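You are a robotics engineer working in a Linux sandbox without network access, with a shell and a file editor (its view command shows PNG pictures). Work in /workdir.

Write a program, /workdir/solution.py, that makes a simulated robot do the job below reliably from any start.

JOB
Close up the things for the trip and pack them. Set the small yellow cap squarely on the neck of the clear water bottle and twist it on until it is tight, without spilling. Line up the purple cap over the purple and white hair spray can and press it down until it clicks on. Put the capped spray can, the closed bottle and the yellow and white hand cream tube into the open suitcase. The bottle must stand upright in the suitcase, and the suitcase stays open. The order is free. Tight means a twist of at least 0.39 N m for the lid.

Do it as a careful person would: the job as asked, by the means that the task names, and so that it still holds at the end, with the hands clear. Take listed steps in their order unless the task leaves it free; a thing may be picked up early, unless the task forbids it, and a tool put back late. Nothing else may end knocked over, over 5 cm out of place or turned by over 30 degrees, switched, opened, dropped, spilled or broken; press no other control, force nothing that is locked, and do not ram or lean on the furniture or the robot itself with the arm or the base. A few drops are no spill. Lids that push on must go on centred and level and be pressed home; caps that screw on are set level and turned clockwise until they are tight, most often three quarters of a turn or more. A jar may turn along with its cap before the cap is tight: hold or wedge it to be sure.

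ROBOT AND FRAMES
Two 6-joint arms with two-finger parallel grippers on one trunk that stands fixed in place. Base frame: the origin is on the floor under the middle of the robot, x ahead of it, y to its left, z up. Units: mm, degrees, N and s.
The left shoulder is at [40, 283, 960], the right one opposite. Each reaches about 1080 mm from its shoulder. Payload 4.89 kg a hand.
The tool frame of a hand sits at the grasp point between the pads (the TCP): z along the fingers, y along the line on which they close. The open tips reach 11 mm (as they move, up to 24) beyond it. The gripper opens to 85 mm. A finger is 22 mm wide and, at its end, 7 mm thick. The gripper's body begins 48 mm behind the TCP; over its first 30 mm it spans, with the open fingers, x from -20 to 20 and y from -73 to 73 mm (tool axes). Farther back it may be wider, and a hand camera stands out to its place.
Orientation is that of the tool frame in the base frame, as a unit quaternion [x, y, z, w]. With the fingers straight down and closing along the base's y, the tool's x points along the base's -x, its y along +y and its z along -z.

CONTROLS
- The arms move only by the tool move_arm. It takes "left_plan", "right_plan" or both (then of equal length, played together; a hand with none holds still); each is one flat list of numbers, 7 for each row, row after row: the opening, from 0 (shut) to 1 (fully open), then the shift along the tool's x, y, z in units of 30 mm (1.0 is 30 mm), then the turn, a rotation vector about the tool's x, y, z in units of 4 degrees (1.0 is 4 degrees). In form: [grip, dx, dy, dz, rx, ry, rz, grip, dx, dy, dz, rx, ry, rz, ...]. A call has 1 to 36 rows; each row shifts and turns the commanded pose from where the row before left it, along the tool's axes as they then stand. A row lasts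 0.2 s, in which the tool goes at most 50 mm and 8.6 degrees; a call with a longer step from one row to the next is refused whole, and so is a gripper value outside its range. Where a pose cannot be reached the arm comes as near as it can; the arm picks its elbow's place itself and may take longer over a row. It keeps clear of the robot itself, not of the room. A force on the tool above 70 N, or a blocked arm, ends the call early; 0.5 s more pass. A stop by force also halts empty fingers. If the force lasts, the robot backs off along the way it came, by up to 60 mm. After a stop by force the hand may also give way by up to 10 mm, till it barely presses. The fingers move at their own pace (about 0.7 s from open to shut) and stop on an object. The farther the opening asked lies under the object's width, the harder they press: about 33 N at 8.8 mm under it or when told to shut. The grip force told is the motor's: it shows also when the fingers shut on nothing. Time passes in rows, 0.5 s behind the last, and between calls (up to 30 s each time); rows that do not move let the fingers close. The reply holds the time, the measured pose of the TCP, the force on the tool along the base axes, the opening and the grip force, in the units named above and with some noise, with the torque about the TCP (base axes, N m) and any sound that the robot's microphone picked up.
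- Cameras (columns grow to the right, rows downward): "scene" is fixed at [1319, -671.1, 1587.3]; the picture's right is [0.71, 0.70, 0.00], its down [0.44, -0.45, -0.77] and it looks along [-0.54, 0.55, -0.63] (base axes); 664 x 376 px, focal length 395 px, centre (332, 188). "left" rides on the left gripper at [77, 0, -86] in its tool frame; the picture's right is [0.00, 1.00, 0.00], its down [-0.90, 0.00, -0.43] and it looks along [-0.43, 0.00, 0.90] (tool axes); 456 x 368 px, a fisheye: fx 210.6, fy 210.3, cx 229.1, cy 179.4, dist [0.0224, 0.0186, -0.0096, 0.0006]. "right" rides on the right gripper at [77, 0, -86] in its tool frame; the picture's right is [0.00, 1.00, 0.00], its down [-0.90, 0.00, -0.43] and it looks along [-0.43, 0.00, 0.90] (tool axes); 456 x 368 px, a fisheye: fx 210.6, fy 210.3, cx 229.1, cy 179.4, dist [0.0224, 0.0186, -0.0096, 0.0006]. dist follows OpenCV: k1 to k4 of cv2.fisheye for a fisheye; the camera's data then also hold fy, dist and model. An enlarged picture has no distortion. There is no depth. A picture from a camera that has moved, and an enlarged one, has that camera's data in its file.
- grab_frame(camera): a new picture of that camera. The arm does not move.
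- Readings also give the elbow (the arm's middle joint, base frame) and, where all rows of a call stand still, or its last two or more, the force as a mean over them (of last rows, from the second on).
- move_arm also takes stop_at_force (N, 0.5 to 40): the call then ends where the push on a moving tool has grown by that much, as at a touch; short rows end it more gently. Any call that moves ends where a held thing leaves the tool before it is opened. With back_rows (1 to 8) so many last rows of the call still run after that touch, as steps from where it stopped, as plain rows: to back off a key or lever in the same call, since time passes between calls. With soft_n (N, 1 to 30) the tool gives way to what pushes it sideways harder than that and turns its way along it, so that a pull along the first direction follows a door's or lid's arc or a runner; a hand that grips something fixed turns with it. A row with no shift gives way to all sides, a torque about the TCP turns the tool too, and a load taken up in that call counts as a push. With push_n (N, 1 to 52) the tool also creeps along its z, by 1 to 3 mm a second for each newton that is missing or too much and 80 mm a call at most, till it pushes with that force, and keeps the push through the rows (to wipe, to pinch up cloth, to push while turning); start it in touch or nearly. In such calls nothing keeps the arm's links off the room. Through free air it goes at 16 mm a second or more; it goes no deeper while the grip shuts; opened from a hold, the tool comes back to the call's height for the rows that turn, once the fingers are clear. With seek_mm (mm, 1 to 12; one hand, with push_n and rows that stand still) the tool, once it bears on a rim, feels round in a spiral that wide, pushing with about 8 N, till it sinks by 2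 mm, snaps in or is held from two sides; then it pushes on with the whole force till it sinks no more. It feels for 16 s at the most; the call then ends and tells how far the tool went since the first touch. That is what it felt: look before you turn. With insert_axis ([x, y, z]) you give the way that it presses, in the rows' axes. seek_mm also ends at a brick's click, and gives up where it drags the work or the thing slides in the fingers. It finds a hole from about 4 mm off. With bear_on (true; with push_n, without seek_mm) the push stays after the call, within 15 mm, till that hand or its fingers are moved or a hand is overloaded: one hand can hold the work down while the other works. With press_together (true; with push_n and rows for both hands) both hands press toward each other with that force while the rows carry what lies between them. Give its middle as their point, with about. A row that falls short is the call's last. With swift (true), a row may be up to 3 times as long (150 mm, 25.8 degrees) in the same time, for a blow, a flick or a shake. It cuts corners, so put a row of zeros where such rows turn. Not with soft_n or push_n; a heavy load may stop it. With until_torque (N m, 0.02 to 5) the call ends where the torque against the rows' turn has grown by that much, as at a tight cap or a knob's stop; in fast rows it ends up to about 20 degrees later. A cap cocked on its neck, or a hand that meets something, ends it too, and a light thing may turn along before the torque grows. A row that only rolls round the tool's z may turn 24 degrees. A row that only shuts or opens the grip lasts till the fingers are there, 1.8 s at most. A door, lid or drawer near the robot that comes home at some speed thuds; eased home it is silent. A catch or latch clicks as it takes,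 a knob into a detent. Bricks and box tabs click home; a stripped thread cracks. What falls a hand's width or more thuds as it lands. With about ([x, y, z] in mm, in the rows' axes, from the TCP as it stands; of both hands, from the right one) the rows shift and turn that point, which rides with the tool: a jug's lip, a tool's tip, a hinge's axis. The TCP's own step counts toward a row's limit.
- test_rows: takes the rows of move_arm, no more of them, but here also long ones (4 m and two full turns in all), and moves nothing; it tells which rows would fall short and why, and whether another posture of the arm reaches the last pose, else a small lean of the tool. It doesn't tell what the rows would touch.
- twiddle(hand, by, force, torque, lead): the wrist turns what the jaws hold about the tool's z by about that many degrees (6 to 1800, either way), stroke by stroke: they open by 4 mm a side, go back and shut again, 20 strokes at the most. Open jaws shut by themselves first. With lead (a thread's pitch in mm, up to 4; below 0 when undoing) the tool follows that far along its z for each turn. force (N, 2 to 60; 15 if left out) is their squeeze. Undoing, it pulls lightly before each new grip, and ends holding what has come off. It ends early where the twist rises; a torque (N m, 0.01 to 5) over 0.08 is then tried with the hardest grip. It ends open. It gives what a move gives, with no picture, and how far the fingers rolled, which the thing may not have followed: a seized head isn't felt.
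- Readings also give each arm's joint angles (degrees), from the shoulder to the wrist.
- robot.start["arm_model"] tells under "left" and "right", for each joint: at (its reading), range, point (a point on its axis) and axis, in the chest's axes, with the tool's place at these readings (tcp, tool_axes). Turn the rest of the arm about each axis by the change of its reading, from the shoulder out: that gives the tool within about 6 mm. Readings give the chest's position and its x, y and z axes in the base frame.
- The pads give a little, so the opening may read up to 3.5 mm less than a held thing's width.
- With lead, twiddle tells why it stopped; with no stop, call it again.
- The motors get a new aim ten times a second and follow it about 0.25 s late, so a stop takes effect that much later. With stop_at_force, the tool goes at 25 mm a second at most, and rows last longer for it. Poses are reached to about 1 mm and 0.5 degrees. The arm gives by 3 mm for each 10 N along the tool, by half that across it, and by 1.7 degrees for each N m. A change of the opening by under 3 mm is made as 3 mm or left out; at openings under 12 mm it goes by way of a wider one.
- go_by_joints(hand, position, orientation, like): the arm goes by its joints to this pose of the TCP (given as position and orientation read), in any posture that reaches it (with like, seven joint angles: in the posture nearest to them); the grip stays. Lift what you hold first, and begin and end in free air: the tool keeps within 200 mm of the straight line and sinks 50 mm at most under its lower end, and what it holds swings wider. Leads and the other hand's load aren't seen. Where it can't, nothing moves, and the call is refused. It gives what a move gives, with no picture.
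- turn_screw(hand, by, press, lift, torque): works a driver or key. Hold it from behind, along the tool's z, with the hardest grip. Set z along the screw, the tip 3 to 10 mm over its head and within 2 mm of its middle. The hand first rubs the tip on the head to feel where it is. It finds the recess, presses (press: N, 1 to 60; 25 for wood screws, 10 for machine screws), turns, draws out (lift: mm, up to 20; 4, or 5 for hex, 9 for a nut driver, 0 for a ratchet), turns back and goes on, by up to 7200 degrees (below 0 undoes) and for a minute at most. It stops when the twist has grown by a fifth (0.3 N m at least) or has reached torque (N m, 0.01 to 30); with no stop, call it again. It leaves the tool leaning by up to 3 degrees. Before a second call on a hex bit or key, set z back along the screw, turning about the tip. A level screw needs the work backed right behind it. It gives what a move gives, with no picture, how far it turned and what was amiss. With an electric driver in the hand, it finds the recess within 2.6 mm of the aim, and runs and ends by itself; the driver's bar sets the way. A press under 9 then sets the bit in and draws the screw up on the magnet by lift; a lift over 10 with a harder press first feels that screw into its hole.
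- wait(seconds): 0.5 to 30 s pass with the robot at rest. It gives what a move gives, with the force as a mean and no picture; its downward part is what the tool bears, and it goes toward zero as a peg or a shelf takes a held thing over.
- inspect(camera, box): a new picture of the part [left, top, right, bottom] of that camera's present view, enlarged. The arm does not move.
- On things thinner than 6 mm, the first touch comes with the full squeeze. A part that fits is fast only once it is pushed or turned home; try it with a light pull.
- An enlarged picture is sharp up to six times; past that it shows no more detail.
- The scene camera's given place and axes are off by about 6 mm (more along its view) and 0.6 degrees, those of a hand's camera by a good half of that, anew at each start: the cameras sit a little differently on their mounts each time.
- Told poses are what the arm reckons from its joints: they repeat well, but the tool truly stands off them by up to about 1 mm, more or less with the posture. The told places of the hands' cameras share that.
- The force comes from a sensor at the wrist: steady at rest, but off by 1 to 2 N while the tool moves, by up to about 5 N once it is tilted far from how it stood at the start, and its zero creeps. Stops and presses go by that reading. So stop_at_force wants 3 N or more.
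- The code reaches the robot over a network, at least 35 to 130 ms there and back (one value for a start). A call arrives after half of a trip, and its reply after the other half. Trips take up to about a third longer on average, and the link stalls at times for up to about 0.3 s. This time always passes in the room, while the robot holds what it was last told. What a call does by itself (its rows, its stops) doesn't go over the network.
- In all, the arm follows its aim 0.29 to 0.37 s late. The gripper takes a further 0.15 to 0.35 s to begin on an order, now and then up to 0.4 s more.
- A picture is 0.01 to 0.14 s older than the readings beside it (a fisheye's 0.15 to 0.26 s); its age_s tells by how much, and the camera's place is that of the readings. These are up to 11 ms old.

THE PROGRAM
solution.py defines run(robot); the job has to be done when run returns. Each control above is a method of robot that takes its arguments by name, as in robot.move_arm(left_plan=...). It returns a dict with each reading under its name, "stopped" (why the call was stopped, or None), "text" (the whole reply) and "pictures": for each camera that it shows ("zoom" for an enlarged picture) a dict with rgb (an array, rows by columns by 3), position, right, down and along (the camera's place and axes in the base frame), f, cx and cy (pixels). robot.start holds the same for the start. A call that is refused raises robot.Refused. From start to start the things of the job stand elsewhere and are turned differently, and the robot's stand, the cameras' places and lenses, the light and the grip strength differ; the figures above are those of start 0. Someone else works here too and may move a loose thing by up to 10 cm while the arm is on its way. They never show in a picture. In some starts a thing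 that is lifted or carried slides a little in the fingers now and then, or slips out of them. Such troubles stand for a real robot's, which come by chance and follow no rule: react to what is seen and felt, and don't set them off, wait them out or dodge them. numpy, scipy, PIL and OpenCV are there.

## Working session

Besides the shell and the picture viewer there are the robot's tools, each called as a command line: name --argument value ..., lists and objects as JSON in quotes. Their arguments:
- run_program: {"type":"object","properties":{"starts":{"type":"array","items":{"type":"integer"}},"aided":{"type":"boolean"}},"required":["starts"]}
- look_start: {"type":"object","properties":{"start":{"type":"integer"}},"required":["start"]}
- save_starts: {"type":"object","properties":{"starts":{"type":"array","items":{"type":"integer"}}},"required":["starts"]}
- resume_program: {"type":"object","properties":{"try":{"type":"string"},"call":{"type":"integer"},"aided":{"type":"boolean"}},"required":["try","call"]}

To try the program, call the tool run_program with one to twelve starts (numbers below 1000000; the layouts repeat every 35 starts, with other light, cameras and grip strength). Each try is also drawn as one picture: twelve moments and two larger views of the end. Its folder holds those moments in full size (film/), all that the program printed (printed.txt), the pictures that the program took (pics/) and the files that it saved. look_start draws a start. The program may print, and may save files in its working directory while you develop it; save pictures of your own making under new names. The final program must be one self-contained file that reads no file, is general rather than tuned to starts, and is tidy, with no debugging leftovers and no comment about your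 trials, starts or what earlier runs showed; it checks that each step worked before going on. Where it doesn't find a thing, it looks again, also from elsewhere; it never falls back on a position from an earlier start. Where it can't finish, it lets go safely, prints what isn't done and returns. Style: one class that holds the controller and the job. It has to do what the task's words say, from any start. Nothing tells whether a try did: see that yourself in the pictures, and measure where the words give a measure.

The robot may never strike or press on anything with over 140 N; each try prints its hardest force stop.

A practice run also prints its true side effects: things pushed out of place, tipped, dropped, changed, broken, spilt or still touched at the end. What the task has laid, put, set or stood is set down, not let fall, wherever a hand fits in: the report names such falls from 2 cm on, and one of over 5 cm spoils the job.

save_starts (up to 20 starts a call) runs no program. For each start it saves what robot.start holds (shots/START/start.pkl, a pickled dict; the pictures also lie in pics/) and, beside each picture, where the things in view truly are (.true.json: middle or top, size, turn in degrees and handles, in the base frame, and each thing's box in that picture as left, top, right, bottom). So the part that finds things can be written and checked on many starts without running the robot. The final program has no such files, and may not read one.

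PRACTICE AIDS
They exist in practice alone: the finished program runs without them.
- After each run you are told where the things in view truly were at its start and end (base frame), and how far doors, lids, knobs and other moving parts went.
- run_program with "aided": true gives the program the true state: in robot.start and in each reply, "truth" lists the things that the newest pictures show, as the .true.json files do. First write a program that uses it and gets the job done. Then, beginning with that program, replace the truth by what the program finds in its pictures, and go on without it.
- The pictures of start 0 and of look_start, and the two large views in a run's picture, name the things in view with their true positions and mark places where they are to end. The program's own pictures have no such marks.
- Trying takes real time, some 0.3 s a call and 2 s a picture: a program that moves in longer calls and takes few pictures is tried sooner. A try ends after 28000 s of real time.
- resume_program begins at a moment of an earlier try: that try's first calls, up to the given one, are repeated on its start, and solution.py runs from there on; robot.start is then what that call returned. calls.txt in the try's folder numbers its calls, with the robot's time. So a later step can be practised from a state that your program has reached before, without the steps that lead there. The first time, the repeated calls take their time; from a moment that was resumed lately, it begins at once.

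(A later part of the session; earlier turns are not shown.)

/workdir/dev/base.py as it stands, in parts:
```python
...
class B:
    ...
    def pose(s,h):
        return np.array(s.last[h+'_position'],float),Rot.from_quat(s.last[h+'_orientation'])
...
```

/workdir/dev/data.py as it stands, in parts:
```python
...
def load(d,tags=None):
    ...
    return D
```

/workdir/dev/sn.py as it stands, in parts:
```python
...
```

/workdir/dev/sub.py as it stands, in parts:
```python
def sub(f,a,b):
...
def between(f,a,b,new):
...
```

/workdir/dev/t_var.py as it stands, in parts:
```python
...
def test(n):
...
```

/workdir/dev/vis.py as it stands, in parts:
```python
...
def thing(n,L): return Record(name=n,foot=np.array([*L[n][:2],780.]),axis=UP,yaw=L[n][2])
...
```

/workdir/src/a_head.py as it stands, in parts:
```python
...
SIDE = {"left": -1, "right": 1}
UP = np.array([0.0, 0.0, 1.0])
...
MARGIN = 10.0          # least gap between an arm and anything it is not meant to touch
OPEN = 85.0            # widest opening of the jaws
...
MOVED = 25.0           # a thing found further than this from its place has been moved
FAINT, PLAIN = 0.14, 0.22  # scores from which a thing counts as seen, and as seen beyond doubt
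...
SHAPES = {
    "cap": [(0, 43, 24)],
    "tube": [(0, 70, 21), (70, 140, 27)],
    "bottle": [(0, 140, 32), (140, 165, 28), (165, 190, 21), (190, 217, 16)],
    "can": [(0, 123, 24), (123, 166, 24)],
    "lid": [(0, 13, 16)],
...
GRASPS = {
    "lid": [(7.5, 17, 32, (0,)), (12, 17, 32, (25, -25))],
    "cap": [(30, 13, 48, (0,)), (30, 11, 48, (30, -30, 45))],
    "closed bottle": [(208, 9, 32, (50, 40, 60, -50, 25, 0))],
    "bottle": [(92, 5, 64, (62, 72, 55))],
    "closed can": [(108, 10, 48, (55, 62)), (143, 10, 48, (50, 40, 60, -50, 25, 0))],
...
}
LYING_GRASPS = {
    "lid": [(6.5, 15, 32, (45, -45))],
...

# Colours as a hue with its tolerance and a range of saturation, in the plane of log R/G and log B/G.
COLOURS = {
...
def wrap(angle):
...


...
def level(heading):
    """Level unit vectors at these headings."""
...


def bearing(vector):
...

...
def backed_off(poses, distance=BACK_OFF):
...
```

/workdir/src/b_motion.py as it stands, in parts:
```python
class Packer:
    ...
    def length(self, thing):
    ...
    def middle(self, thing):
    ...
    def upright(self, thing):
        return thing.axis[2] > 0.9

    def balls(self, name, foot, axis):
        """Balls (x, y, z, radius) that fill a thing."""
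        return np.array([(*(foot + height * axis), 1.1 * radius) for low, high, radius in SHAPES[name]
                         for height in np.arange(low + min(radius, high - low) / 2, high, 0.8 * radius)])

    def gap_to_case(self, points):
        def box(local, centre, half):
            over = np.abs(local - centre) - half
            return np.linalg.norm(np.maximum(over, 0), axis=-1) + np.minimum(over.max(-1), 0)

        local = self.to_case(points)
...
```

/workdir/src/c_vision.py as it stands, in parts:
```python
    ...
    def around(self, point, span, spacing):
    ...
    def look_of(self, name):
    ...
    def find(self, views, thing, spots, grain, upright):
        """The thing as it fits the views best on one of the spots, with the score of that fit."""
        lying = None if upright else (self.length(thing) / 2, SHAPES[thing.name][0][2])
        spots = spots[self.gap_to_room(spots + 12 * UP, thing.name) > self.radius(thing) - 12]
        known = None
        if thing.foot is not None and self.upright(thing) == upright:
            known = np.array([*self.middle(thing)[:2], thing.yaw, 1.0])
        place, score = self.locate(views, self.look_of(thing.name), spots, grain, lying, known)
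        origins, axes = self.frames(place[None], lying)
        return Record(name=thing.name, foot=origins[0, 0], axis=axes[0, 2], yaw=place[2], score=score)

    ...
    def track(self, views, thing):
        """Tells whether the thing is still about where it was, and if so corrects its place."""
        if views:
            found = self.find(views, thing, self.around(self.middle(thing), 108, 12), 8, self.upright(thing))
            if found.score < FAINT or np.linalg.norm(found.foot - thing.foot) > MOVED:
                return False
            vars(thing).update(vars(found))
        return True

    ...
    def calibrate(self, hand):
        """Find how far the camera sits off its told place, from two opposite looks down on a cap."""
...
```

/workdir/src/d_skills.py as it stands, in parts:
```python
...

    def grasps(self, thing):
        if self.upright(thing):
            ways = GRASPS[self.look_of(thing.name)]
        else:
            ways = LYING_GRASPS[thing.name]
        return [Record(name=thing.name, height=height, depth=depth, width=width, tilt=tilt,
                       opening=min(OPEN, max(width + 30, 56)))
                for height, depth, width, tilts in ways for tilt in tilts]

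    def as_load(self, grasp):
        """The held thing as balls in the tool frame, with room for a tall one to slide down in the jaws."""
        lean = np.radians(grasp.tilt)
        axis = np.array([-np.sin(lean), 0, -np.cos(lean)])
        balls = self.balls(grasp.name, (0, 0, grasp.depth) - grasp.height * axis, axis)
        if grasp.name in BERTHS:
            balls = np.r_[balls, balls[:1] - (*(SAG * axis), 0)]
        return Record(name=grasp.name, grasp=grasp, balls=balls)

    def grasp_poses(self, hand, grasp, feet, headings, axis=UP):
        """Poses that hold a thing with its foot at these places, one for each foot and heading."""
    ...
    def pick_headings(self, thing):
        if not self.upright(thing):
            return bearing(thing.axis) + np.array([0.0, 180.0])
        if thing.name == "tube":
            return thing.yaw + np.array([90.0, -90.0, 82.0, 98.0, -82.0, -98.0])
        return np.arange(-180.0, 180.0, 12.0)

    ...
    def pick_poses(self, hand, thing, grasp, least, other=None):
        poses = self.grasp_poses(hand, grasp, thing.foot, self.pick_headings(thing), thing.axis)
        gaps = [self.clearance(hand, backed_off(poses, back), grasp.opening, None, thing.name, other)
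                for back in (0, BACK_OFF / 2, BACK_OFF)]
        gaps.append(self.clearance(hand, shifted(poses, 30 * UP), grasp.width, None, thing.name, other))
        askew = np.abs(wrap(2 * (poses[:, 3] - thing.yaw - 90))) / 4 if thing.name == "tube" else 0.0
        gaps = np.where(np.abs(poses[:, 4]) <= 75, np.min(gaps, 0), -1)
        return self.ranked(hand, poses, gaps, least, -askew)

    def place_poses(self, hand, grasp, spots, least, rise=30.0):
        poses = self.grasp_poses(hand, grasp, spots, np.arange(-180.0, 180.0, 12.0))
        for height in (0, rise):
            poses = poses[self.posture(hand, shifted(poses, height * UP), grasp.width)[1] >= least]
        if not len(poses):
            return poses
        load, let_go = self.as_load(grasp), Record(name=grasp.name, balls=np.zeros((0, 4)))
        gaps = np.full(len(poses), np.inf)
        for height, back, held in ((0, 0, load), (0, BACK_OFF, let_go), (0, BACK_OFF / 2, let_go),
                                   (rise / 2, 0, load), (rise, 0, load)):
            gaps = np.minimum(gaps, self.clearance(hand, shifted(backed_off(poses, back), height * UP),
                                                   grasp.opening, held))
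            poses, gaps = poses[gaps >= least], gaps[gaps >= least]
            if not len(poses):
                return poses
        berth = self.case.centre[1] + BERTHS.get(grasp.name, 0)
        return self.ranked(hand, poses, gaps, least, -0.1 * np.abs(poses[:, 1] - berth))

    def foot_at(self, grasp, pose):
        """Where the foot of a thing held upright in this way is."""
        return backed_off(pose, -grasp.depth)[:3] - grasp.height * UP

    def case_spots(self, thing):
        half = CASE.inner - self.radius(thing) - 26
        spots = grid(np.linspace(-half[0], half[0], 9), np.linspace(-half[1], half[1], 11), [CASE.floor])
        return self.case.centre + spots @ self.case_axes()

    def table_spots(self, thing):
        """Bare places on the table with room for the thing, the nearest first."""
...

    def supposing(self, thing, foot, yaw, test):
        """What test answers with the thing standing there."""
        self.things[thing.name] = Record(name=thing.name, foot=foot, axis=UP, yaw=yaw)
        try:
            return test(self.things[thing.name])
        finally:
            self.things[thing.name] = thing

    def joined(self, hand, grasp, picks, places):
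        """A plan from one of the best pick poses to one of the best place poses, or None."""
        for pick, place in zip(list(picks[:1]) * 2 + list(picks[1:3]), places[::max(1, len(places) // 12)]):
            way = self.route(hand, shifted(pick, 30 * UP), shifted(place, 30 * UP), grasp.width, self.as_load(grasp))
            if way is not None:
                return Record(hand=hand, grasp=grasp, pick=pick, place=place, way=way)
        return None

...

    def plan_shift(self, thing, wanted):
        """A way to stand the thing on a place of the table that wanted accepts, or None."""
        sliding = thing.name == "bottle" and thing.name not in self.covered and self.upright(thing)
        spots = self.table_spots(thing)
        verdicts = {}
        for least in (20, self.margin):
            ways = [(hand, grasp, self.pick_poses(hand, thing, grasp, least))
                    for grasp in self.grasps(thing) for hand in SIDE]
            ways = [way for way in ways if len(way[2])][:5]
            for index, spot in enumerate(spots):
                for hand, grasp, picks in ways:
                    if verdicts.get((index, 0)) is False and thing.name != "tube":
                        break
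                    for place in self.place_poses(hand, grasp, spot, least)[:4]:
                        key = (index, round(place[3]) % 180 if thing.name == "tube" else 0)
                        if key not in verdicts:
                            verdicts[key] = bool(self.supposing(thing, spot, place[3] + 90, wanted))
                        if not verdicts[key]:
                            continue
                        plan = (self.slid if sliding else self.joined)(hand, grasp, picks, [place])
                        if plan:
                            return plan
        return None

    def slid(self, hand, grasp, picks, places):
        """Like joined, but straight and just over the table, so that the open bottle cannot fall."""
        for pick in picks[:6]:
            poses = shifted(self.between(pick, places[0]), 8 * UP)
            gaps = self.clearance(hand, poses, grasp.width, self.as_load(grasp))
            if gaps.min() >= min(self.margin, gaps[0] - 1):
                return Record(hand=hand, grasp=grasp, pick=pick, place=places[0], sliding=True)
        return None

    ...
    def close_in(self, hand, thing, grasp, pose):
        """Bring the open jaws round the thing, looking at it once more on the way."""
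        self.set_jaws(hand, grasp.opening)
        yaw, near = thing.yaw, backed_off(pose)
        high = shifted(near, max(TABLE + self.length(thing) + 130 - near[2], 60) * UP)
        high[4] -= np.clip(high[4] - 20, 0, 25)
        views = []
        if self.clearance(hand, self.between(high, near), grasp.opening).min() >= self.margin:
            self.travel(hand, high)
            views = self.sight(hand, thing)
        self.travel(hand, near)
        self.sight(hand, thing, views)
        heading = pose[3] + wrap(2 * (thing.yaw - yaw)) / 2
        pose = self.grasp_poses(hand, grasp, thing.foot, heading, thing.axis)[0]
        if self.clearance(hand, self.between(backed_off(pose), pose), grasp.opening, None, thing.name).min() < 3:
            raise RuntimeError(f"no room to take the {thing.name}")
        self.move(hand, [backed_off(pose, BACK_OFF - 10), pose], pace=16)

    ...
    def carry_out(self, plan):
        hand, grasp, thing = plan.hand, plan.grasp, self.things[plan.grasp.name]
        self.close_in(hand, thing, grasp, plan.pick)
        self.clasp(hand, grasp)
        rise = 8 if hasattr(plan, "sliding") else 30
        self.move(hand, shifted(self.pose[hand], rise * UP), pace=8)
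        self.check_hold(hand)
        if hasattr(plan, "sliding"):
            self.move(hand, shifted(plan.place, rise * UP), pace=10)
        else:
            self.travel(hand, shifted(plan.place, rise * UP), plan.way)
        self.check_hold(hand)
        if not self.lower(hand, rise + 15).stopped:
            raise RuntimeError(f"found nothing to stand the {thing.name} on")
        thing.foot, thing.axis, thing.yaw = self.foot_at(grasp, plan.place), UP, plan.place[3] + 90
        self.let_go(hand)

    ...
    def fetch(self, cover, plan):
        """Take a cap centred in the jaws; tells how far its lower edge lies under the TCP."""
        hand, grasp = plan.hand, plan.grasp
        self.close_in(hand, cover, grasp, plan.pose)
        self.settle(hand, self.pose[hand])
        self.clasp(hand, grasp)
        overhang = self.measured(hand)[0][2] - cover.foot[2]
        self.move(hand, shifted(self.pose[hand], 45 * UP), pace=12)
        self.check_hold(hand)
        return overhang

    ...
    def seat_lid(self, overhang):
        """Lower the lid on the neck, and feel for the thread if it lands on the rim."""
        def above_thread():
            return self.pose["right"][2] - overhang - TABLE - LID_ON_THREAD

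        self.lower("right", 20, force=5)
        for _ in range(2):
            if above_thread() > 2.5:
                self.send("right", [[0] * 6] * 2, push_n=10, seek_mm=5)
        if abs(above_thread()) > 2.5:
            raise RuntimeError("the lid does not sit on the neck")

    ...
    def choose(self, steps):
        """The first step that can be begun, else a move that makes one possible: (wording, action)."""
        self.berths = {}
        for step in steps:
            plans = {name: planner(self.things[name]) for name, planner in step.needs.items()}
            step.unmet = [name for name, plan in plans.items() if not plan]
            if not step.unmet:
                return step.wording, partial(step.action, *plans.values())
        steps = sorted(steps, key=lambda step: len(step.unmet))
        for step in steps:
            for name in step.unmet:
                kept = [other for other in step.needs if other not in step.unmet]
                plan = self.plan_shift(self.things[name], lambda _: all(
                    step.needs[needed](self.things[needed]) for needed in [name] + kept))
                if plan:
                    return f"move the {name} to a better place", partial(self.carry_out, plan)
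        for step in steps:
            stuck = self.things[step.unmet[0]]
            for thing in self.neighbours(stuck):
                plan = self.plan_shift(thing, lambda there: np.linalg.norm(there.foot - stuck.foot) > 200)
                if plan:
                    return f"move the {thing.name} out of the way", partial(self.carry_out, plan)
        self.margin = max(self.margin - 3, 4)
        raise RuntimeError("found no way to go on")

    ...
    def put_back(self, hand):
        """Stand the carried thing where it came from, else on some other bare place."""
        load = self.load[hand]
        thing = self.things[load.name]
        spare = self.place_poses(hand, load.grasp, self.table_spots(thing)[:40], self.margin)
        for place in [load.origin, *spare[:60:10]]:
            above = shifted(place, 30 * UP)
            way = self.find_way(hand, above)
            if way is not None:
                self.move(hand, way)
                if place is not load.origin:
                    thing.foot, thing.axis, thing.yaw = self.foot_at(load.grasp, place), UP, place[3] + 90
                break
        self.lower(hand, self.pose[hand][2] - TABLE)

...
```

```bash
cd /workdir && grep -n -v "^    #.*\(inspect\|grab_frame\)" runs/024_start225/log.txt | sed -n 95,200p | cut -c1-220; python3 dev/sn.py 3 1 024_start225:116,150,152,166; ls runs/024_start225
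```

```text
134:    #90 181.9 r n=5  p=[751.7, 129.8, 940.2] F=[2.2, 0.8, 0.3] Tz=-0.1 w=78.3 g=0.0 q7=23.6 
136:  find can v1 s=0.47 at [822. 130. 863.] yaw 0 moved 0.8 
137:  find can v2 s=0.46 at [822. 129. 863.] yaw 0 moved 0.6 
138:    #92 184.4 r n=7  p=[813.7, 129.2, 893.7] F=[0.8, 0.5, -0.3] Tz=-0.07 w=78.3 g=0.1 q7=22.1 
139:    #93 186.5 r n=1  p=[813.6, 129.2, 893.8] F=[0.4, 0.9, -0.6] Tz=-0.1 w=47.1 g=26.6 q7=22.0 
140:    #94 188.6 r n=7  p=[814.0, 128.9, 924.2] F=[1.7, 1.2, -2.0] Tz=-0.17 w=47.1 g=26.5 q7=21.6 
141:    #95 196.8 r n=35  p=[1018.0, -254.2, 930.2] F=[1.1, 0.8, -1.5] Tz=0.06 w=47.1 g=27.1 q7=-56.2 
142:    #96 198.5 r n=23 {'stop_at_force': 4.0} p=[1018.3, -253.5, 924.6] F=[0.5, 0.9, 1.3] Tz=0.03 w=47.1 g=26.4 q7=-56.1 ['touch']
143:    #97 199.8 r n=1  p=[1018.3, -253.5, 924.5] F=[0.5, 0.5, 0.7] Tz=0.05 w=78.0 g=0.0 q7=-56.1 
144:    #98 201.7 r n=6  p=[985.6, -311.1, 970.4] F=[0.9, 1.4, 0.2] Tz=0.03 w=78.0 g=0.1 q7=-62.9 
145:    #99 205.8 r n=17  p=[490.0, -399.6, 1199.4] F=[0.4, 0.3, -0.1] Tz=-0.04 w=78.0 g=0.1 q7=-46.4 
152:  find bottle v6 s=0.29 at [ 655. -156.  888.] yaw 0 moved 1.4 
153:    #106 211.5 l n=15  p=[883.6, -58.8, 1104.2] F=[-3.5, 1.2, 0.6] Tz=0.2 w=14.1 g=0.0 q7=-28.3 
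156:    #109 216.3 l n=15  p=[491.2, 400.9, 1197.4] F=[-1.0, 1.0, 0.1] Tz=-0.03 w=14.1 g=0.1 q7=-47.1 
157:    #110 219.4 r n=12  p=[871.6, -182.0, 1154.7] F=[0.4, 0.4, -0.8] Tz=-0.03 w=78.0 g=0.2 q7=30.9 
160:    #113 222.8 r n=12  p=[490.1, -401.1, 1201.7] F=[0.7, 2.2, 0.0] Tz=-0.11 w=78.0 g=0.1 q7=-47.3 
161:  find can v4 s=0.41 at [1023. -250.  869.] yaw 150 moved 3.9 
162:  find lid v6 s=0.45 at [ 644. -278.  786.] yaw 0 moved 3.0 
163:  planned in 0.1s
164:next: screw the lid on the bottle
165:    #114 224.9 r n=1  p=[490.5, -401.2, 1201.9] F=[1.0, 2.0, -0.4] Tz=-0.09 w=62.1 g=0.0 q7=-47.2 
166:    #115 228.0 r n=12  p=[644.6, -279.0, 944.3] F=[0.4, 0.7, 0.7] Tz=0.05 w=62.1 g=0.1 q7=-35.3 
168:  find lid v1 s=0.73 at [ 640. -281.  786.] yaw 0 moved 4.9 
169:    #117 229.4 r n=3  p=[643.9, -278.6, 884.2] F=[0.8, 0.5, -0.2] Tz=0.02 w=62.1 g=0.1 q7=-35.0 
171:  find lid v1 s=0.67 at [ 640. -281.  786.] yaw 0 moved 0.1 
172:  find lid v2 s=0.70 at [ 640. -281.  786.] yaw 0 moved 0.1 
173:    #119 232.0 r n=8  p=[640.2, -281.1, 804.8] F=[0.7, 0.4, 0.3] Tz=0.02 w=62.1 g=0.1 q7=-35.8 
174:    #120 234.1 r n=1  p=[640.2, -281.1, 804.8] F=[0.9, 0.3, 0.3] Tz=0.02 w=31.5 g=26.8 q7=-35.8 
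175:    #121 236.2 r n=7  p=[639.7, -281.6, 848.8] F=[0.2, -0.2, -0.2] Tz=0.0 w=31.5 g=26.3 q7=-35.2 
176:    #122 238.4 r n=30  p=[640.0, -278.3, 943.0] F=[0.3, 0.5, -0.1] Tz=0.01 w=4.5 g=1.9 q7=-38.1 ['heard: thud', 'stopped in row 9 (right hand): the held thing left the tool']
177:could not screw the lid on the bottle: the right arm stopped: stopped in row 9 (right hand): the held thing left the tool; the commanded pose is now the measured one
178:    #123 239.9 r n=1  p=[639.9, -278.2, 943.2] F=[0.3, 0.5, -0.5] Tz=0.02 w=62.4 g=0.1 q7=-38.2 
179:    #124 241.8 r n=6  p=[639.4, -278.7, 1023.0] F=[0.3, 0.1, -0.4] Tz=-0.02 w=62.4 g=0.1 q7=-38.2 
180:    #125 244.3 r n=9  p=[489.9, -399.1, 1200.3] F=[1.2, 0.3, -0.5] Tz=0.02 w=62.4 g=0.1 q7=-46.4 
187:    #132 248.2 l n=13  p=[870.3, 62.5, 1141.6] F=[-1.4, 0.9, 1.1] Tz=0.09 w=14.1 g=0.1 q7=-62.5 
190:    #135 251.7 l n=13  p=[488.6, 398.7, 1200.1] F=[-1.0, 0.9, 0.0] Tz=-0.05 w=14.1 g=0.0 q7=-46.4 
191:    #136 254.8 r n=12  p=[833.9, -114.4, 1175.2] F=[0.6, -0.1, 0.1] Tz=0.0 w=62.4 g=0.0 q7=0.1 
194:    #139 258.1 r n=12  p=[490.6, -400.1, 1198.1] F=[0.7, 1.5, 0.4] Tz=-0.07 w=62.4 g=0.0 q7=-46.9 
195:  find tube v4 s=0.31 at [918. -95. 856.] yaw 64 moved 0.4 
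196:  find bottle v6 s=0.30 at [ 655. -158.  888.] yaw 0 moved 1.3 
197:    #140 262.8 l n=15  p=[883.1, -63.7, 1102.9] F=[-2.3, 1.0, 1.1] Tz=0.11 w=14.1 g=0.1 q7=-28.4 
200:    #143 266.7 l n=15  p=[489.8, 400.4, 1196.5] F=[-0.4, 1.3, -0.3] Tz=-0.07 w=14.1 g=0.0 q7=-47.1 
201:    #144 270.5 r n=11  p=[871.0, -186.7, 1156.4] F=[1.0, 0.7, -0.2] Tz=-0.08 w=62.4 g=0.2 q7=30.4 
204:    #147 273.6 r n=11  p=[488.1, -398.0, 1197.7] F=[0.4, 0.6, 0.2] Tz=-0.06 w=62.4 g=0.0 q7=-46.2 
205:  find can v4 s=0.39 at [1023. -251.  869.] yaw 150 moved 0.8 
206:  find lid v6 s=0.49 at [ 660. -268.  786.] yaw 0 moved 23.0 
207:  planned in 0.0s
208:next: screw the lid on the bottle
209:    #148 275.9 r n=1  p=[488.5, -398.1, 1198.2] F=[0.3, 1.1, 0.1] Tz=-0.08 w=62.4 g=0.1 q7=-46.1 
210:    #149 279.8 r n=16  p=[660.8, -267.1, 943.9] F=[0.5, 0.3, -0.5] Tz=0.03 w=62.4 g=0.1 q7=37.8 
212:  find lid v1 s=0.76 at [ 658. -268.  786.] yaw 0 moved 2.1 
213:    #151 281.3 r n=3  p=[660.7, -267.9, 884.6] F=[0.9, 0.5, -0.2] Tz=0.04 w=62.4 g=0.1 q7=37.7 
215:  find lid v1 s=0.69 at [ 658. -268.  786.] yaw 0 moved 0.1 
216:  find lid v2 s=0.73 at [ 658. -268.  786.] yaw 0 moved 0.1 
217:    #153 283.8 r n=8  p=[658.0, -268.4, 805.3] F=[0.3, 0.7, 0.6] Tz=0.04 w=62.4 g=0.1 q7=37.6 
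218:    #154 285.3 r n=1  p=[658.1, -268.4, 804.6] F=[0.6, 0.5, 0.4] Tz=0.06 w=30.9 g=27.2 q7=37.6 
219:    #155 287.4 r n=7  p=[658.2, -268.5, 849.8] F=[0.1, 0.2, -0.6] Tz=0.0 w=30.9 g=26.8 q7=37.6 
220:    #156 295.4 r n=36  p=[627.6, -154.8, 1102.2] F=[0.2, -0.3, -0.4] Tz=-0.01 w=30.9 g=26.8 q7=-157.6 
221:    #157 296.3 r n=1  p=[627.7, -152.6, 1102.3] F=[-0.2, 0.5, -0.9] Tz=0.02 w=30.9 g=27.3 q7=-159.0 
222:    #158 298.4 l n=1  p=[490.1, 400.9, 1196.9] F=[-1.0, 0.4, -1.1] Tz=0.0 w=85.2 g=0.1 q7=-47.0 
223:    #159 301.7 l n=13  p=[647.1, -77.1, 1127.5] F=[-2.7, 0.7, 1.1] Tz=0.27 w=85.2 g=0.0 q7=-57.6 
225:  find bottle v1 s=0.51 at [ 653. -160.  888.] yaw 0 moved 3.7 
226:    #161 304.6 l n=10  p=[647.2, -77.8, 899.0] F=[-3.4, 1.1, 2.6] Tz=0.41 w=85.2 g=0.1 q7=-40.6 
228:  find bottle v1 s=0.35 at [ 653. -161.  888.] yaw 0 moved 0.8 
229:  find bottle v2 s=0.43 at [ 653. -160.  888.] yaw 0 moved 0.7 
230:    #163 307.3 l n=8  p=[651.5, -155.8, 873.7] F=[-3.6, 1.9, 2.6] Tz=0.43 w=85.2 g=0.1 q7=-32.5 
231:    #164 309.2 l n=1  p=[651.7, -155.8, 873.9] F=[-4.8, 2.7, 2.7] Tz=0.53 w=61.2 g=26.6 q7=-32.4 
232:    #165 310.7 r n=4  p=[627.8, -153.8, 1062.2] F=[0.6, -0.1, -0.8] Tz=0.03 w=30.9 g=26.6 q7=-159.0 
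234:  locate top of bottle s=0.50 [ 652.44 -160.08    0.      1.  ] 
235:    #167 312.5 r n=5  p=[652.5, -160.0, 1038.7] F=[0.3, 0.9, -0.5] Tz=0.04 w=30.9 g=26.6 q7=-160.6 
236:    #168 313.6 r n=2  p=[652.5, -160.2, 1024.1] F=[1.2, 0.2, 0.2] Tz=0.04 w=30.9 g=27.2 q7=-160.0 
237:    #169 315.4 r n=10 {'stop_at_force': 5} p=[652.4, -160.3, 1017.9] F=[1.2, 1.1, 1.4] Tz=0.02 w=30.9 g=26.6 q7=-160.0 ['touch']
238:    #170 332.7 r n=2 {'push_n': 10, 'seek_mm': 5} p=[654.6, -155.3, 1017.9] F=[-3.2, 0.4, 9.6] Tz=0.03 w=30.9 g=26.7 q7=-159.7 ['the right tool went since the first touch: [2.2, 5.1, 0.0]']
239:    #171 349.6 r n=2 {'push_n': 10, 'seek_mm': 5} p=[656.8, -150.2, 1017.7] F=[-2.3, 1.5, 9.1] Tz=-0.01 w=30.9 g=26.8 q7=-159.3 ['the right tool went since the first touch: [2.3, 5.1, -0.1]']
240:could not screw the lid on the bottle: the lid does not sit on the neck
241:    #172 351.8 r n=7  p=[657.7, -150.9, 1039.4] F=[-0.8, 0.3, 0.0] Tz=0.02 w=30.9 g=27.0 q7=-159.3 
242:    #173 353.3 l n=1  p=[651.8, -155.7, 874.0] F=[-3.4, 1.1, 2.7] Tz=0.41 w=84.9 g=0.0 q7=-32.4 
243:    #174 355.2 l n=6  p=[643.6, -80.1, 897.6] F=[-3.5, 1.2, 2.5] Tz=0.42 w=84.9 g=0.1 q7=-41.1 
244:    #175 359.9 l n=20  p=[489.4, 400.6, 1200.1] F=[-1.3, 0.3, 0.3] Tz=0.03 w=84.9 g=0.0 q7=-47.5 
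245:    #176 368.2 r n=36  p=[658.3, -268.1, 837.6] F=[0.7, 0.3, -0.1] Tz=0.01 w=30.9 g=26.7 q7=35.8 
246:    #177 369.1 r n=1  p=[658.2, -268.5, 834.4] F=[0.4, -0.3, -0.5] Tz=0.04 w=30.9 g=26.8 q7=37.2 
247:    #178 373.3 r n=28 {'stop_at_force': 4.0} p=[658.7, -268.1, 804.9] F=[0.4, 0.4, 1.1] Tz=0.03 w=30.9 g=26.7 q7=37.2 ['touch']
248:    #179 374.8 r n=1  p=[658.7, -268.1, 805.0] F=[0.7, 0.2, 0.1] Tz=0.04 w=62.1 g=0.1 q7=37.2 
249:    #180 376.7 r n=6  p=[658.4, -268.2, 885.0] F=[0.4, 0.9, -0.7] Tz=0.01 w=62.1 g=0.0 q7=37.2 
250:    #181 380.8 r n=17  p=[490.1, -398.0, 1200.2] F=[0.4, 1.5, -0.4] Tz=-0.11 w=62.1 g=0.0 q7=-46.3 
257:  find bottle v6 s=0.28 at [ 657. -157.  888.] yaw 0 moved 5.2 
258:  find lid v6 s=0.49 at [ 658. -265.  786.] yaw 0 moved 3.0 
259:  planned in 0.1s
260:next: screw the lid on the bottle
261:    #188 383.0 r n=1  p=[490.2, -398.0, 1200.2] F=[0.5, 1.3, -0.6] Tz=-0.09 w=62.1 g=0.1 q7=-46.2 
262:    #189 387.0 r n=16  p=[658.7, -266.3, 944.2] F=[0.5, 0.7, 0.7] Tz=0.04 w=62.1 g=0.2 q7=38.0 
264:  find lid v1 s=0.76 at [ 656. -267.  786.] yaw 0 moved 2.7 
265:    #191 388.4 r n=3  p=[658.5, -264.8, 884.8] F=[0.1, 0.8, 0.4] Tz=0.02 w=62.1 g=0.0 q7=38.0 
267:  find lid v1 s=0.69 at [ 656. -267.  786.] yaw 0 moved 0.1 
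268:  find lid v2 s=0.73 at [ 656. -267.  786.] yaw 0 moved 0.1 
269:    #193 391.0 r n=8  p=[656.4, -267.2, 804.7] F=[1.0, 0.4, -0.1] Tz=0.03 w=62.1 g=0.0 q7=37.7 
270:    #194 392.7 r n=1  p=[656.4, -267.2, 804.7] F=[1.0, 0.4, -0.2] Tz=0.03 w=30.9 g=27.2 q7=37.7 
271:    #195 394.8 r n=7  p=[656.3, -267.0, 849.2] F=[1.0, -1.2, -0.3] Tz=0.0 w=30.9 g=26.6 q7=37.9 
272:    #196 402.7 r n=36  p=[628.9, -156.5, 1099.6] F=[0.6, -0.4, -0.2] Tz=0.02 w=30.9 g=26.8 q7=-154.0 
273:    #197 403.8 r n=2  p=[628.7, -152.6, 1103.6] F=[0.2, 0.3, -0.5] Tz=0.0 w=30.9 g=26.8 q7=-158.9 
274:    #198 404.8 l n=1  p=[489.4, 400.7, 1199.9] F=[-1.1, 0.6, -0.7] Tz=-0.02 w=84.9 g=0.1 q7=-47.4 
275:    #199 408.3 l n=13  p=[664.6, -77.2, 1126.8] F=[-2.9, 0.7, 2.5] Tz=0.31 w=84.9 g=0.1 q7=-75.1 
277:  find bottle v1 s=0.51 at [ 654. -159.  888.] yaw 0 moved 3.4 
278:    #201 410.6 l n=7  p=[664.8, -76.7, 898.0] F=[-3.4, 0.8, 2.9] Tz=0.43 w=84.9 g=0.0 q7=-71.9 
280:  find bottle v1 s=0.31 at [ 653. -161.  888.] yaw 0 moved 2.4 
281:  find bottle v2 s=0.42 at [ 653. -159.  888.] yaw 0 moved 2.2 
calls.txt
data.pkl
film
film.png
log.txt
pics
printed.txt
solution.py
```

View /workdir/view/a.png

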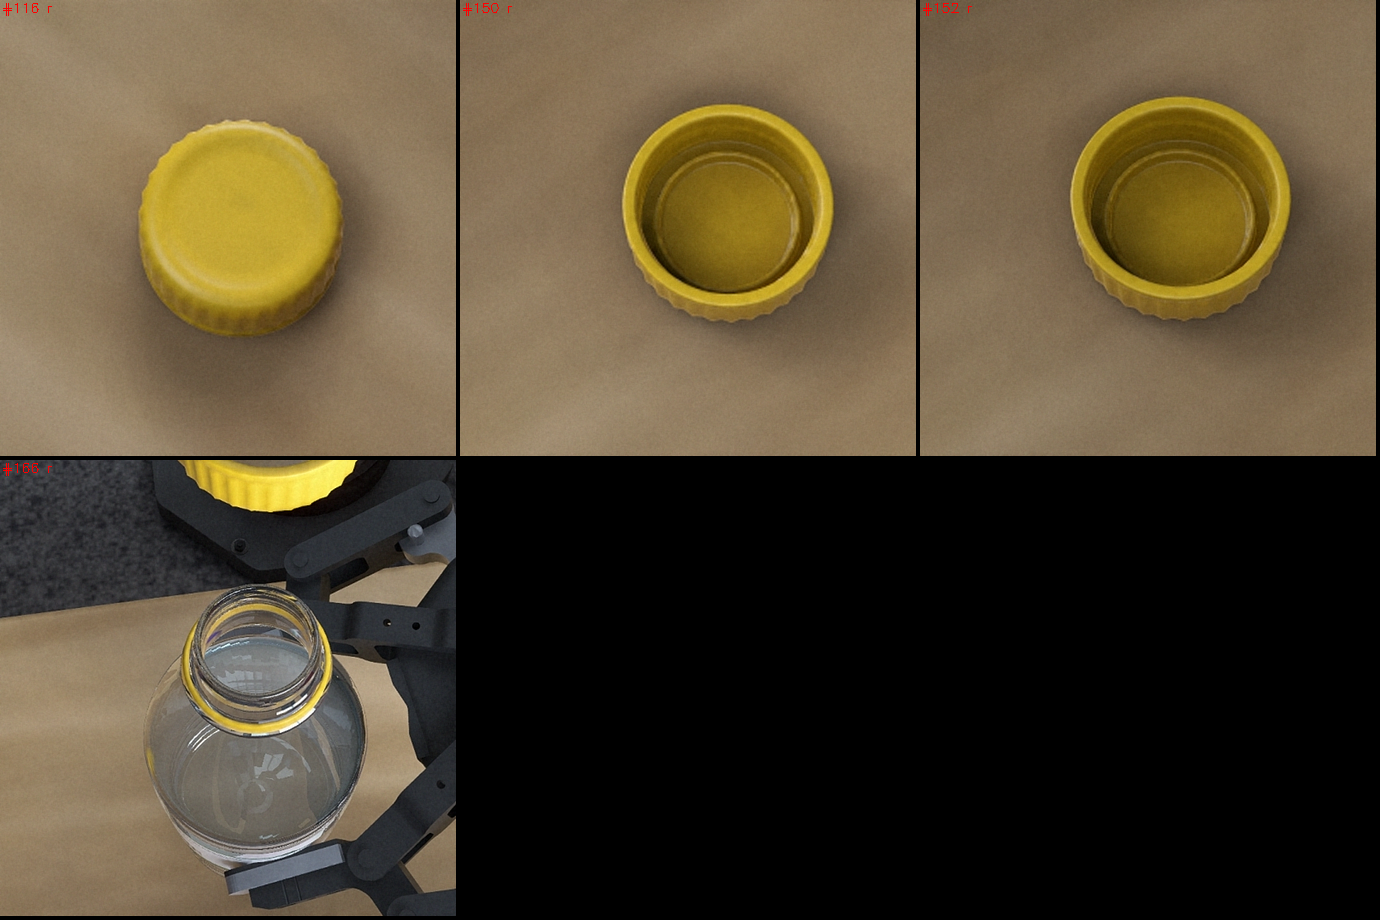

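```bash
cd /workdir; grep -E "next:|plan |find tube v[46]|could not|case " runs/024_start235/log.txt | cut -c1-170 | sed -n 1,40p; echo; grep -E "next:|plan |find lid v[46]|could not" runs/024_start231/log.txt | cut -c1-170 | head -20; cat dev/fake.py; grep -il "fell\|fall" runs/*/printed.txt | head
```

```text
  case [1100.2 -198.8  780. ] 0.1 bare 0 shift [array([0., 0., 0.]), array([0., 0., 0.])]
  case [1094.2 -197.   780. ] 0.1 bare 201 shift [array([ 3.6,  1.1, -5.9]), array([-2. ,  2.5,  0. ])]
next: put the cap on the can
  find tube v6 s=0.39 at [909. 204. 850.] yaw 36 moved 0.8 
next: pack the can
  plan right 143 50 [709. 312. 929.  36.  50.] [1005. -276.  935.   12.   50.]
  find tube v6 s=0.40 at [909. 204. 850.] yaw 36 moved 0.6 
next: move the tube to a better place
  plan left 104 50 [905. 210. 890. -54.  50.] [837. 166. 890. -12.  50.]
  find tube v6 s=0.36 at [846. 161. 850.] yaw 74 moved 3.3 
next: move the tube to a better place
  plan left 104 50 [839. 164. 890. -16.  50.] [837. 166. 890. -12.  50.]
  find tube v6 s=0.36 at [846. 162. 850.] yaw 75 moved 2.5 
next: move the tube to a better place
  plan left 104 50 [838. 164. 890. -15.  50.] [837. 166. 890. -12.  50.]
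  find tube v6 s=0.36 at [846. 163. 850.] yaw 78 moved 2.8 
next: move the tube to a better place
  plan left 104 50 [839. 164. 890. -12.  50.] [837. 166. 890. -12.  50.]
  find tube v6 s=0.36 at [847. 162. 850.] yaw 74 moved 3.8 
next: move the tube to a better place
  plan left 104 50 [840. 164. 890. -16.  50.] [837. 166. 890. -12.  50.]
  find tube v6 s=0.36 at [845. 164. 850.] yaw 76 moved 1.5 
next: move the tube to a better place
  plan left 104 50 [838. 165. 890. -14.  50.] [837. 166. 890. -12.  50.]
  find tube v6 s=0.36 at [847. 163. 850.] yaw 79 moved 3.1 
next: move the tube to a better place
  plan left 104 50 [839. 164. 890. -11.  50.] [837. 166. 890. -12.  50.]
  find tube v6 s=0.36 at [847. 164. 850.] yaw 77 moved 3.4 
next: move the tube to a better place
  plan left 104 50 [840. 165. 890. -13.  50.] [837. 166. 890. -12.  50.]
  find tube v6 s=0.36 at [846. 163. 850.] yaw 76 moved 2.5 
next: move the tube to a better place
  plan left 104 50 [839. 165. 890. -14.  50.] [837. 166. 890. -12.  50.]
  find tube v6 s=0.36 at [847. 164. 850.] yaw 77 moved 2.9 
next: move the tube to a better place
  plan left 104 50 [839. 166. 890. -13.  50.] [837. 166. 890. -12.  50.]
  find tube v6 s=0.36 at [847. 163. 850.] yaw 78 moved 3.3 
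next: move the tube to a better place
  plan left 104 50 [840. 164. 890. -12.  50.] [837. 166. 890. -12.  50.]
  find tube v6 s=0.36 at [847. 163. 850.] yaw 76 moved 2.6 

next: pack the tube
  plan left 104 40 [653. 415. 892. -22.  40.] [916. -94. 898. -24.  40.]
  find lid v6 s=0.48 at [ 640. -279.  786.] yaw 0 moved 0.4 
next: put the cap on the can
  find lid v6 s=0.47 at [ 639. -279.  786.] yaw 0 moved 0.4 
next: pack the can
  plan right 108 55 [707. 271. 894.  36.  55.] [ 998. -256.  900.   60.   55.]
  find lid v6 s=0.45 at [ 640. -279.  786.] yaw 0 moved 0.2 
next: move the lid to a better place
  plan right 12 25 [ 636. -286.  807.   60.   25.] [ 614. -288.  807.   36.   25.]
  find lid v6 s=0.48 at [ 620. -283.  786.] yaw 126 moved 1.0 
next: move the lid to a better place
  plan left 12 25 [ 613. -285.  807.   12.   25.] [ 613. -285.  807.   12.   25.]
  find lid v6 s=0.48 at [ 620. -284.  786.] yaw 102 moved 0.3 
next: screw the lid on the bottle
next: pack the bottle
  plan right 208 50 [ 641. -202.  994.   12.   50.] [ 920. -398. 1000.    0.   50.]
# offline planner test with a kinematic fake robot: fake.py N..
from vis import *
import builtins
class Fake:
    class Refused(Exception):pass
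    def __init__(s,n):
        s.start=pickle.load(open(f'shots/{n}/start.pkl','rb'));s.r={k:v for k,v in s.start.items() if k!='pictures'};s.t=0
    def move_arm(s,**k):
        h='left' if 'left_plan' in k else 'right';rows=np.reshape(k[h+'_plan'],(-1,7))
        p=np.array(s.r[h+'_position']);R=Rotation.from_quat(s.r[h+'_orientation'])
        for r in rows:
            assert np.linalg.norm(r[1:4])*30<=50 and (np.linalg.norm(r[4:])*4<=8.6 or (np.linalg.norm(r[4:6])<1e-9 and abs(r[6])*4<=24)),r
            p=p+R.apply(r[1:4]*30);R=R*Rotation.from_rotvec(r[4:]*4,degrees=True)
        s.t+=len(rows)*.2+.5
        s.r=dict(s.r);s.r[h+'_position']=p;s.r[h+'_orientation']=R.as_quat();s.r['stopped']=None;s.r['text']=''
        return s.r
def world(s,n):
    L=layout(n);s.things={k:thing(k,L) for k in SHAPES};s.case=Record(centre=np.array([*L['case'][:2],780.]),yaw=L['case'][2]);s.rods=[]
    for name,rods in FIXTURES.items():
        o,a=s.frames(np.array([[*L[name],1.]]));s.rods+=[(*(o[0]+np.insert(e,1,0,1)@a[0]),r) for _,*e,r in rods]
    o=L['lid'][:2]+(360,30);g=s.whole_table(28);g=g[s.within_reach(g)&(g[:,0]>o[0]-400)&((g[:,0]<o[0]-270)|(g[:,1]<o[1]+400)&(g[:,0]<o[0]-200))]
    s.bare_table=g[s.gap_to_room(g+20*UP,*SHAPES)>50]
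class Off(Packer):
    def survey(s):
        world(s,s.n);s.tweak(s)
        for h in SIDE:s.rest(h)
    def snap(s,h,p=None):return []
    def clasp(s,h,g):s.opening[h]=0;s.load[h]=s.as_load(g);s.load[h].origin=s.pose[h]
    def holds(s,h):return True
    def lower(s,h,d,force=4,pace=2):
        s.move(h,shifted(s.pose[h],-UP*(12.5 if d==20 else d-15 if d in(45,19) else 40 if d>40 else 0)));return Record(stopped='x',text='snap')
    def screw_down(s,w):s.log.append(f'SCREW{w}');return 0
    def cap_can(s,a,f):s.log.append('CAP'+f.hand[0]);super().cap_can(a,f)
    def look_down_on(s,p):
        t=s.robot.t;super().look_down_on(p)
        if s.robot.t-t<1:s.log.append('NOLOOK')
        return []
    def carry_out(s,p):
        s.log.append(f"{p.grasp.name}:{p.hand[0]}{p.grasp.height:.0f}/{p.grasp.tilt} h{p.pick[3]:.0f}>{p.place[3]:.0f}@{p.place[0]:.0f},{p.place[1]:.0f}");super().carry_out(p)
def trial(n,tweak=lambda s:0):
    import vis
    r=Fake(n);p=Off(r);p.n=n;p.log=[];p.tweak=tweak;t=time.time()
    def pr(*a):
        if a[0].startswith(('could','not done','trouble')):p.log.append('!!'+' '.join(map(str,a)))
    vis.print=pr;p.run();builtins.print(n,f'cpu{time.time()-t:.0f} sim{r.t:.0f}',' | '.join(p.log),flush=True)
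if __name__=='__main__':
    for n in map(int,sys.argv[1:]): trial(n)
runs/009_start0/printed.txt
runs/011_start0/printed.txt
runs/011_start1/printed.txt
runs/011_start5/printed.txt
runs/011_start6/printed.txt
runs/015_start24/printed.txt
runs/022_start12/printed.txt
```

```bash
cd /workdir && cp -r src src_v3 && cat dev/sub.py && cat > /tmp/e.py <<'EOF'
import sys; sys.path.insert(0,'dev')
from sub import *
between(A,'LYING_GRASPS = {','# Colours as a hue','''# The same for things that have fallen.  Where the tilt is too large for standing a thing up, it is
# laid on its side; so a cap that lies upside down is turned over in two quarter turns.
LYING_GRASPS = {
    "lid": [(15, 15, 32, (45, -45, -52))],
    "cap": [(26, 12, 48, (45, -45, -55))],
    "bottle": [(92, 5, 64, (62, -62, 72))],
    "can": [(85, 8, 48, (60, -60, 70))],
    "tube": [(36, 12, 41, (90, -90, 115, -115, -135, 130))],
}
UPTURNED_GRASPS = {
    "lid": [(-2, 15, 32, (135, -135))],
    "cap": [(17, 12, 48, (135, -135))],
}
STEEPEST = 75          # largest tilt of a hand

''')
sub(B,'''        return thing.axis[2] > 0.9
''','''        return thing.axis[2] > 0.9

    def lying(self, thing):
        return abs(thing.axis[2]) < 0.9

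    def upturned(self, thing):
        return thing.axis[2] < -0.9

    def turn_ends(self, thing):
        """Note that the thing's foot is where its top was taken to be."""
        thing.foot, thing.axis = thing.foot + self.length(thing) * thing.axis, -thing.axis
''')
sub(C,'self.upright(thing) == upright:','self.lying(thing) != upright:')
sub(C,'''            found = self.find(views, thing, self.around(self.middle(thing), 108, 12), 8, self.upright(thing))
            if found.score < FAINT or np.linalg.norm(found.foot - thing.foot) > MOVED:
''','''            found = self.find(views, thing, self.around(self.middle(thing), 108, 12), 8, not self.lying(thing))
            if self.upturned(thing):
                self.turn_ends(found)
            if found.score < FAINT or np.linalg.norm(found.foot - thing.foot) > MOVED:
''')
between(D,'    def grasps(self, thing):','    def as_load','''    def grasps(self, thing):
        """The ways to take the thing as it rests now; put tells how each sets it down again."""
        if self.upright(thing):
            ways = GRASPS[self.look_of(thing.name)]
        else:
            ways = (LYING_GRASPS if self.lying(thing) else UPTURNED_GRASPS)[thing.name]
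        grasps = [Record(name=thing.name, height=height, depth=depth, width=width, tilt=tilt,
                         opening=min(OPEN, max(width + 30, 56)))
                  for height, depth, width, tilts in ways for tilt in tilts]
        for grasp in grasps:
            grasp.put = Record(height=grasp.height, depth=grasp.depth, tilt=grasp.tilt)
            if abs(grasp.tilt) > STEEPEST:
                grasp.put.height, grasp.put.tilt = SHAPES[thing.name][0][2], grasp.tilt - 90 * np.sign(grasp.tilt)
        return grasps

''')
sub(D,'''        if not self.upright(thing):
            return bearing(thing.axis)''','''        if self.lying(thing):
            return bearing(thing.axis)''')
sub(D,'''        askew = np.abs(wrap(2 * (poses[:, 3] - thing.yaw - 90))) / 4 if thing.name == "tube" else 0.0
        gaps = np.where(np.abs(poses[:, 4]) <= 75, np.min(gaps, 0), -1)''','''        askew = np.abs(wrap(2 * (poses[:, 3] - thing.yaw - 90))) / 4 if thing.name == "tube" else 0.0
        gaps = np.where(np.abs(poses[:, 4]) <= STEEPEST, np.min(gaps, 0), -1)''')
sub(D,'poses = self.grasp_poses(hand, grasp, spots, np.arange(-180.0, 180.0, 12.0))','poses = self.grasp_poses(hand, grasp.put, spots, np.arange(-180.0, 180.0, 12.0))')
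between(D,'    def foot_at(self','    def case_spots','''    def set_down(self, grasp, pose):
        """The thing as it rests when it is let go at this pose."""
        lean = np.radians(grasp.tilt - pose[4])
        axis = np.sin(lean) * level(pose[3]) + np.cos(lean) * UP
        return Record(name=grasp.name, foot=backed_off(pose, -grasp.depth)[:3] - grasp.height * axis, axis=axis,
                      yaw=pose[3] + 90 if axis[2] > 0.9 else bearing(axis))

''')
between(D,'    def supposing(self','    def joined','''    def supposing(self, thing, test, error=0.0):
        """Whether test passes with the thing resting like this, and also so many mm off."""
        present = self.things[thing.name]
        try:
            for off in np.unique(error * np.r_[[[0, 0, 0]], level(np.array([0, 120, 240]))], axis=0):
                self.things[thing.name] = Record(**{**vars(thing), "foot": thing.foot + off})
                if not test(self.things[thing.name]):
                    return False
            return True
        finally:
            self.things[thing.name] = present

''')
between(D,'    def plan_shift(self','    def slid(','''    def ways_to_take(self, thing, least=MARGIN):
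        ways = ((hand, grasp, self.pick_poses(hand, thing, grasp, least))
                for grasp in self.grasps(thing) for hand in SIDE)
        return list(islice((way for way in ways if len(way[2])), 5))

    def plan_shift(self, thing, wanted):
        """A way to set the thing down on a place of the table that wanted accepts, or None."""
        sliding = thing.name == "bottle" and thing.name not in self.covered and self.upright(thing)
        spots = self.table_spots(thing)
        verdicts = {}
        for error, least in ((8, 20), (8, self.margin), (0, self.margin)):
            ways = self.ways_to_take(thing, least)
            for (index, spot), (hand, grasp, picks) in product(enumerate(spots), ways):
                if verdicts.get((index, error, None)) is False:
                    continue
                for place in self.place_poses(hand, grasp, spot, least)[:4]:
                    there = self.set_down(grasp, place)
                    key = (index, error, round(there.yaw) if thing.name == "tube" or self.lying(there) else None)
                    if key not in verdicts:
                        verdicts[key] = self.supposing(there, wanted, error)
                    plan = verdicts[key] and (self.slid if sliding else self.joined)(hand, grasp, picks, [place])
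                    if plan:
                        return plan
        return None

''')
sub(D,'''        yaw, near = thing.yaw, backed_off(pose)
''','''        near = backed_off(pose)
''')
sub(D,'''        heading = pose[3] + wrap(2 * (thing.yaw - yaw)) / 2
''','''        heading = min(self.pick_headings(thing), key=lambda heading: abs(wrap(heading - pose[3])))
''')
sub(D,'''        thing.foot, thing.axis, thing.yaw = self.foot_at(grasp, plan.place), UP, plan.place[3] + 90
''','''        self.things[thing.name] = self.set_down(grasp, plan.place)
''')
sub(D,'''                    thing.foot, thing.axis, thing.yaw = self.foot_at(load.grasp, place), UP, place[3] + 90
''','''                    self.things[thing.name] = self.set_down(load.grasp, place)
''')
sub(D,'''        if abs(above_thread()) > 2.5:''','''        if not -5 < above_thread() < 2.5:''')
sub(D,'''            for name in step.unmet:
                kept =''','''            for name in step.unmet:
                if self.upturned(self.things[name]):
                    plan = self.plan_shift(self.things[name], self.ways_to_take)
                    if plan:
                        return f"turn the {name} on its side", partial(self.carry_out, plan)
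                kept =''')
sub(D,'''        hand, grasp = plan.hand, plan.grasp
        self.close_in(hand, cover, grasp, plan.pose)''','''        hand, grasp = plan.hand, plan.grasp
        if hand not in self.calibrated:
            self.calibrate(hand)
        self.close_in(hand, cover, grasp, plan.pose)''')
EOF
python3 /tmp/e.py && cat dev/vis.py && grep -n "foot_at" -r src dev | head
```

```text
def sub(f,a,b):
    s=open(f).read();assert s.count(a)==1,(f,a,s.count(a));open(f,'w').write(s.replace(a,b))
def between(f,a,b,new):
    s=open(f).read();assert s.count(a)==1,(f,a,s.count(a));i=s.index(a);j=s.index(b,i+1) if b else len(s);open(f,'w').write(s[:i]+new+s[j:])
A,B,C,D=['src/'+n+'.py' for n in('a_head','b_motion','c_vision','d_skills')]
import sys,time;sys.path.insert(0,'dev');from data import *;from util import hcat,vcat
src=''.join(open(f'src/{n}.py').read() for n in ['a_head','b_motion','c_vision','d_skills'])
exec(compile(src,'sol','exec'))
class Stub:
    class Refused(Exception):pass
    start=pickle.load(open('shots/0/start.pkl','rb'))
def packer(n=None):
    s=Stub()
    if n is not None: s.start=pickle.load(open(f'shots/{n}/start.pkl','rb'))
    P=Packer(s)
    if n is None:
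        for c in P.cameras.values():c.cast=(0,0)
    return P
NOM={(1038,-189):(1050,-200),(1035,-261):(1050,-250),(1024,-178):(1050,-200),(995,-280):(1050,-250)}
def layout(n):
    import json
    T={}
    for c in ['scene','left','right']:
        for t in json.load(open(f'shots/{n%35}/pics/000_{c}.true.json'))['things']: T.setdefault(t['name'],t)
    c=T['weekend case']['top'][:2];o=np.array(NOM.get(tuple(int(v) for v in c),c),float)
    L={'case':(*c,T['weekend case']['yaw']),'lid':(*(o+(-360,-30)),0),'cap':(*(o+(-340,230)),0),'iron':(*(o+(80,365)),0),'wash bag':(*(o+(-300,-280)),90),'mister':(*(o+(-80,-400)),100)}
    for k,n in(('bottle','water bottle'),('can','hair spray can'),('tube','hand cream tube')):L[k]=(*T[n]['centre'][:2],T[n]['yaw'])
    return {k:np.array(v,float) for k,v in L.items()}
def num(d): return int(d.split('start')[1])
def view_of(P,e):
    if np.median(e['pic']['rgb'].min(-1))>235: return None
    v=P.as_view(e['pic'],e.get('cast',P.cameras[e['hand']].cast));v.hand=e['hand'];v.rotation=Rotation.from_quat(e['tool'][1])
    if 'position' in e: v.position=e['position'].copy()
    v.fingers=P.hand_balls(e.get('width',85))[:12];v.fingers[:,:3]=e['tool'][0]+v.rotation.apply(v.fingers[:,:3]);return v
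def views_of(P,D): return [v for v in (view_of(P,e) for e in D) if v]
def survey_set(d):
    D=pickle.load(open(d+'/data.pkl','rb'))[:12]
    D=[e for e in D if e['n']<20]
    for e in D: e['pic']['rgb']=cv2.imdecode(e['pic']['rgb'],1)
    return D
def thing(n,L): return Record(name=n,foot=np.array([*L[n][:2],780.]),axis=UP,yaw=L[n][2])
def all_runs():
    return sorted(d for d in glob.glob('runs/0*_start*') if int(d[5:8])>=15 and os.path.exists(d+'/data.pkl'))
import os
def overlay(P,v,look,place,lying=None,size=300):
    im=v.lens['rgb'][...,::-1].copy();im=(im*(0.6+0.4*v.clear[...,None])).astype(np.uint8)
    o,a=P.frames(place[None],lying)
    for part in P.parts(look):
        eyes=((v.position-o)@a.transpose(0,2,1))[:,0];pts,_=P.outline(part.centres,part.halves,eyes,70)
        for q in P.project(v,(o+pts@a)[0]): cv2.circle(im,(int(q[0]),int(q[1])),1,(0,0,255),-1)
    return cv2.resize(im[::-1,::-1].copy(),(size,size),interpolation=cv2.INTER_AREA)
```

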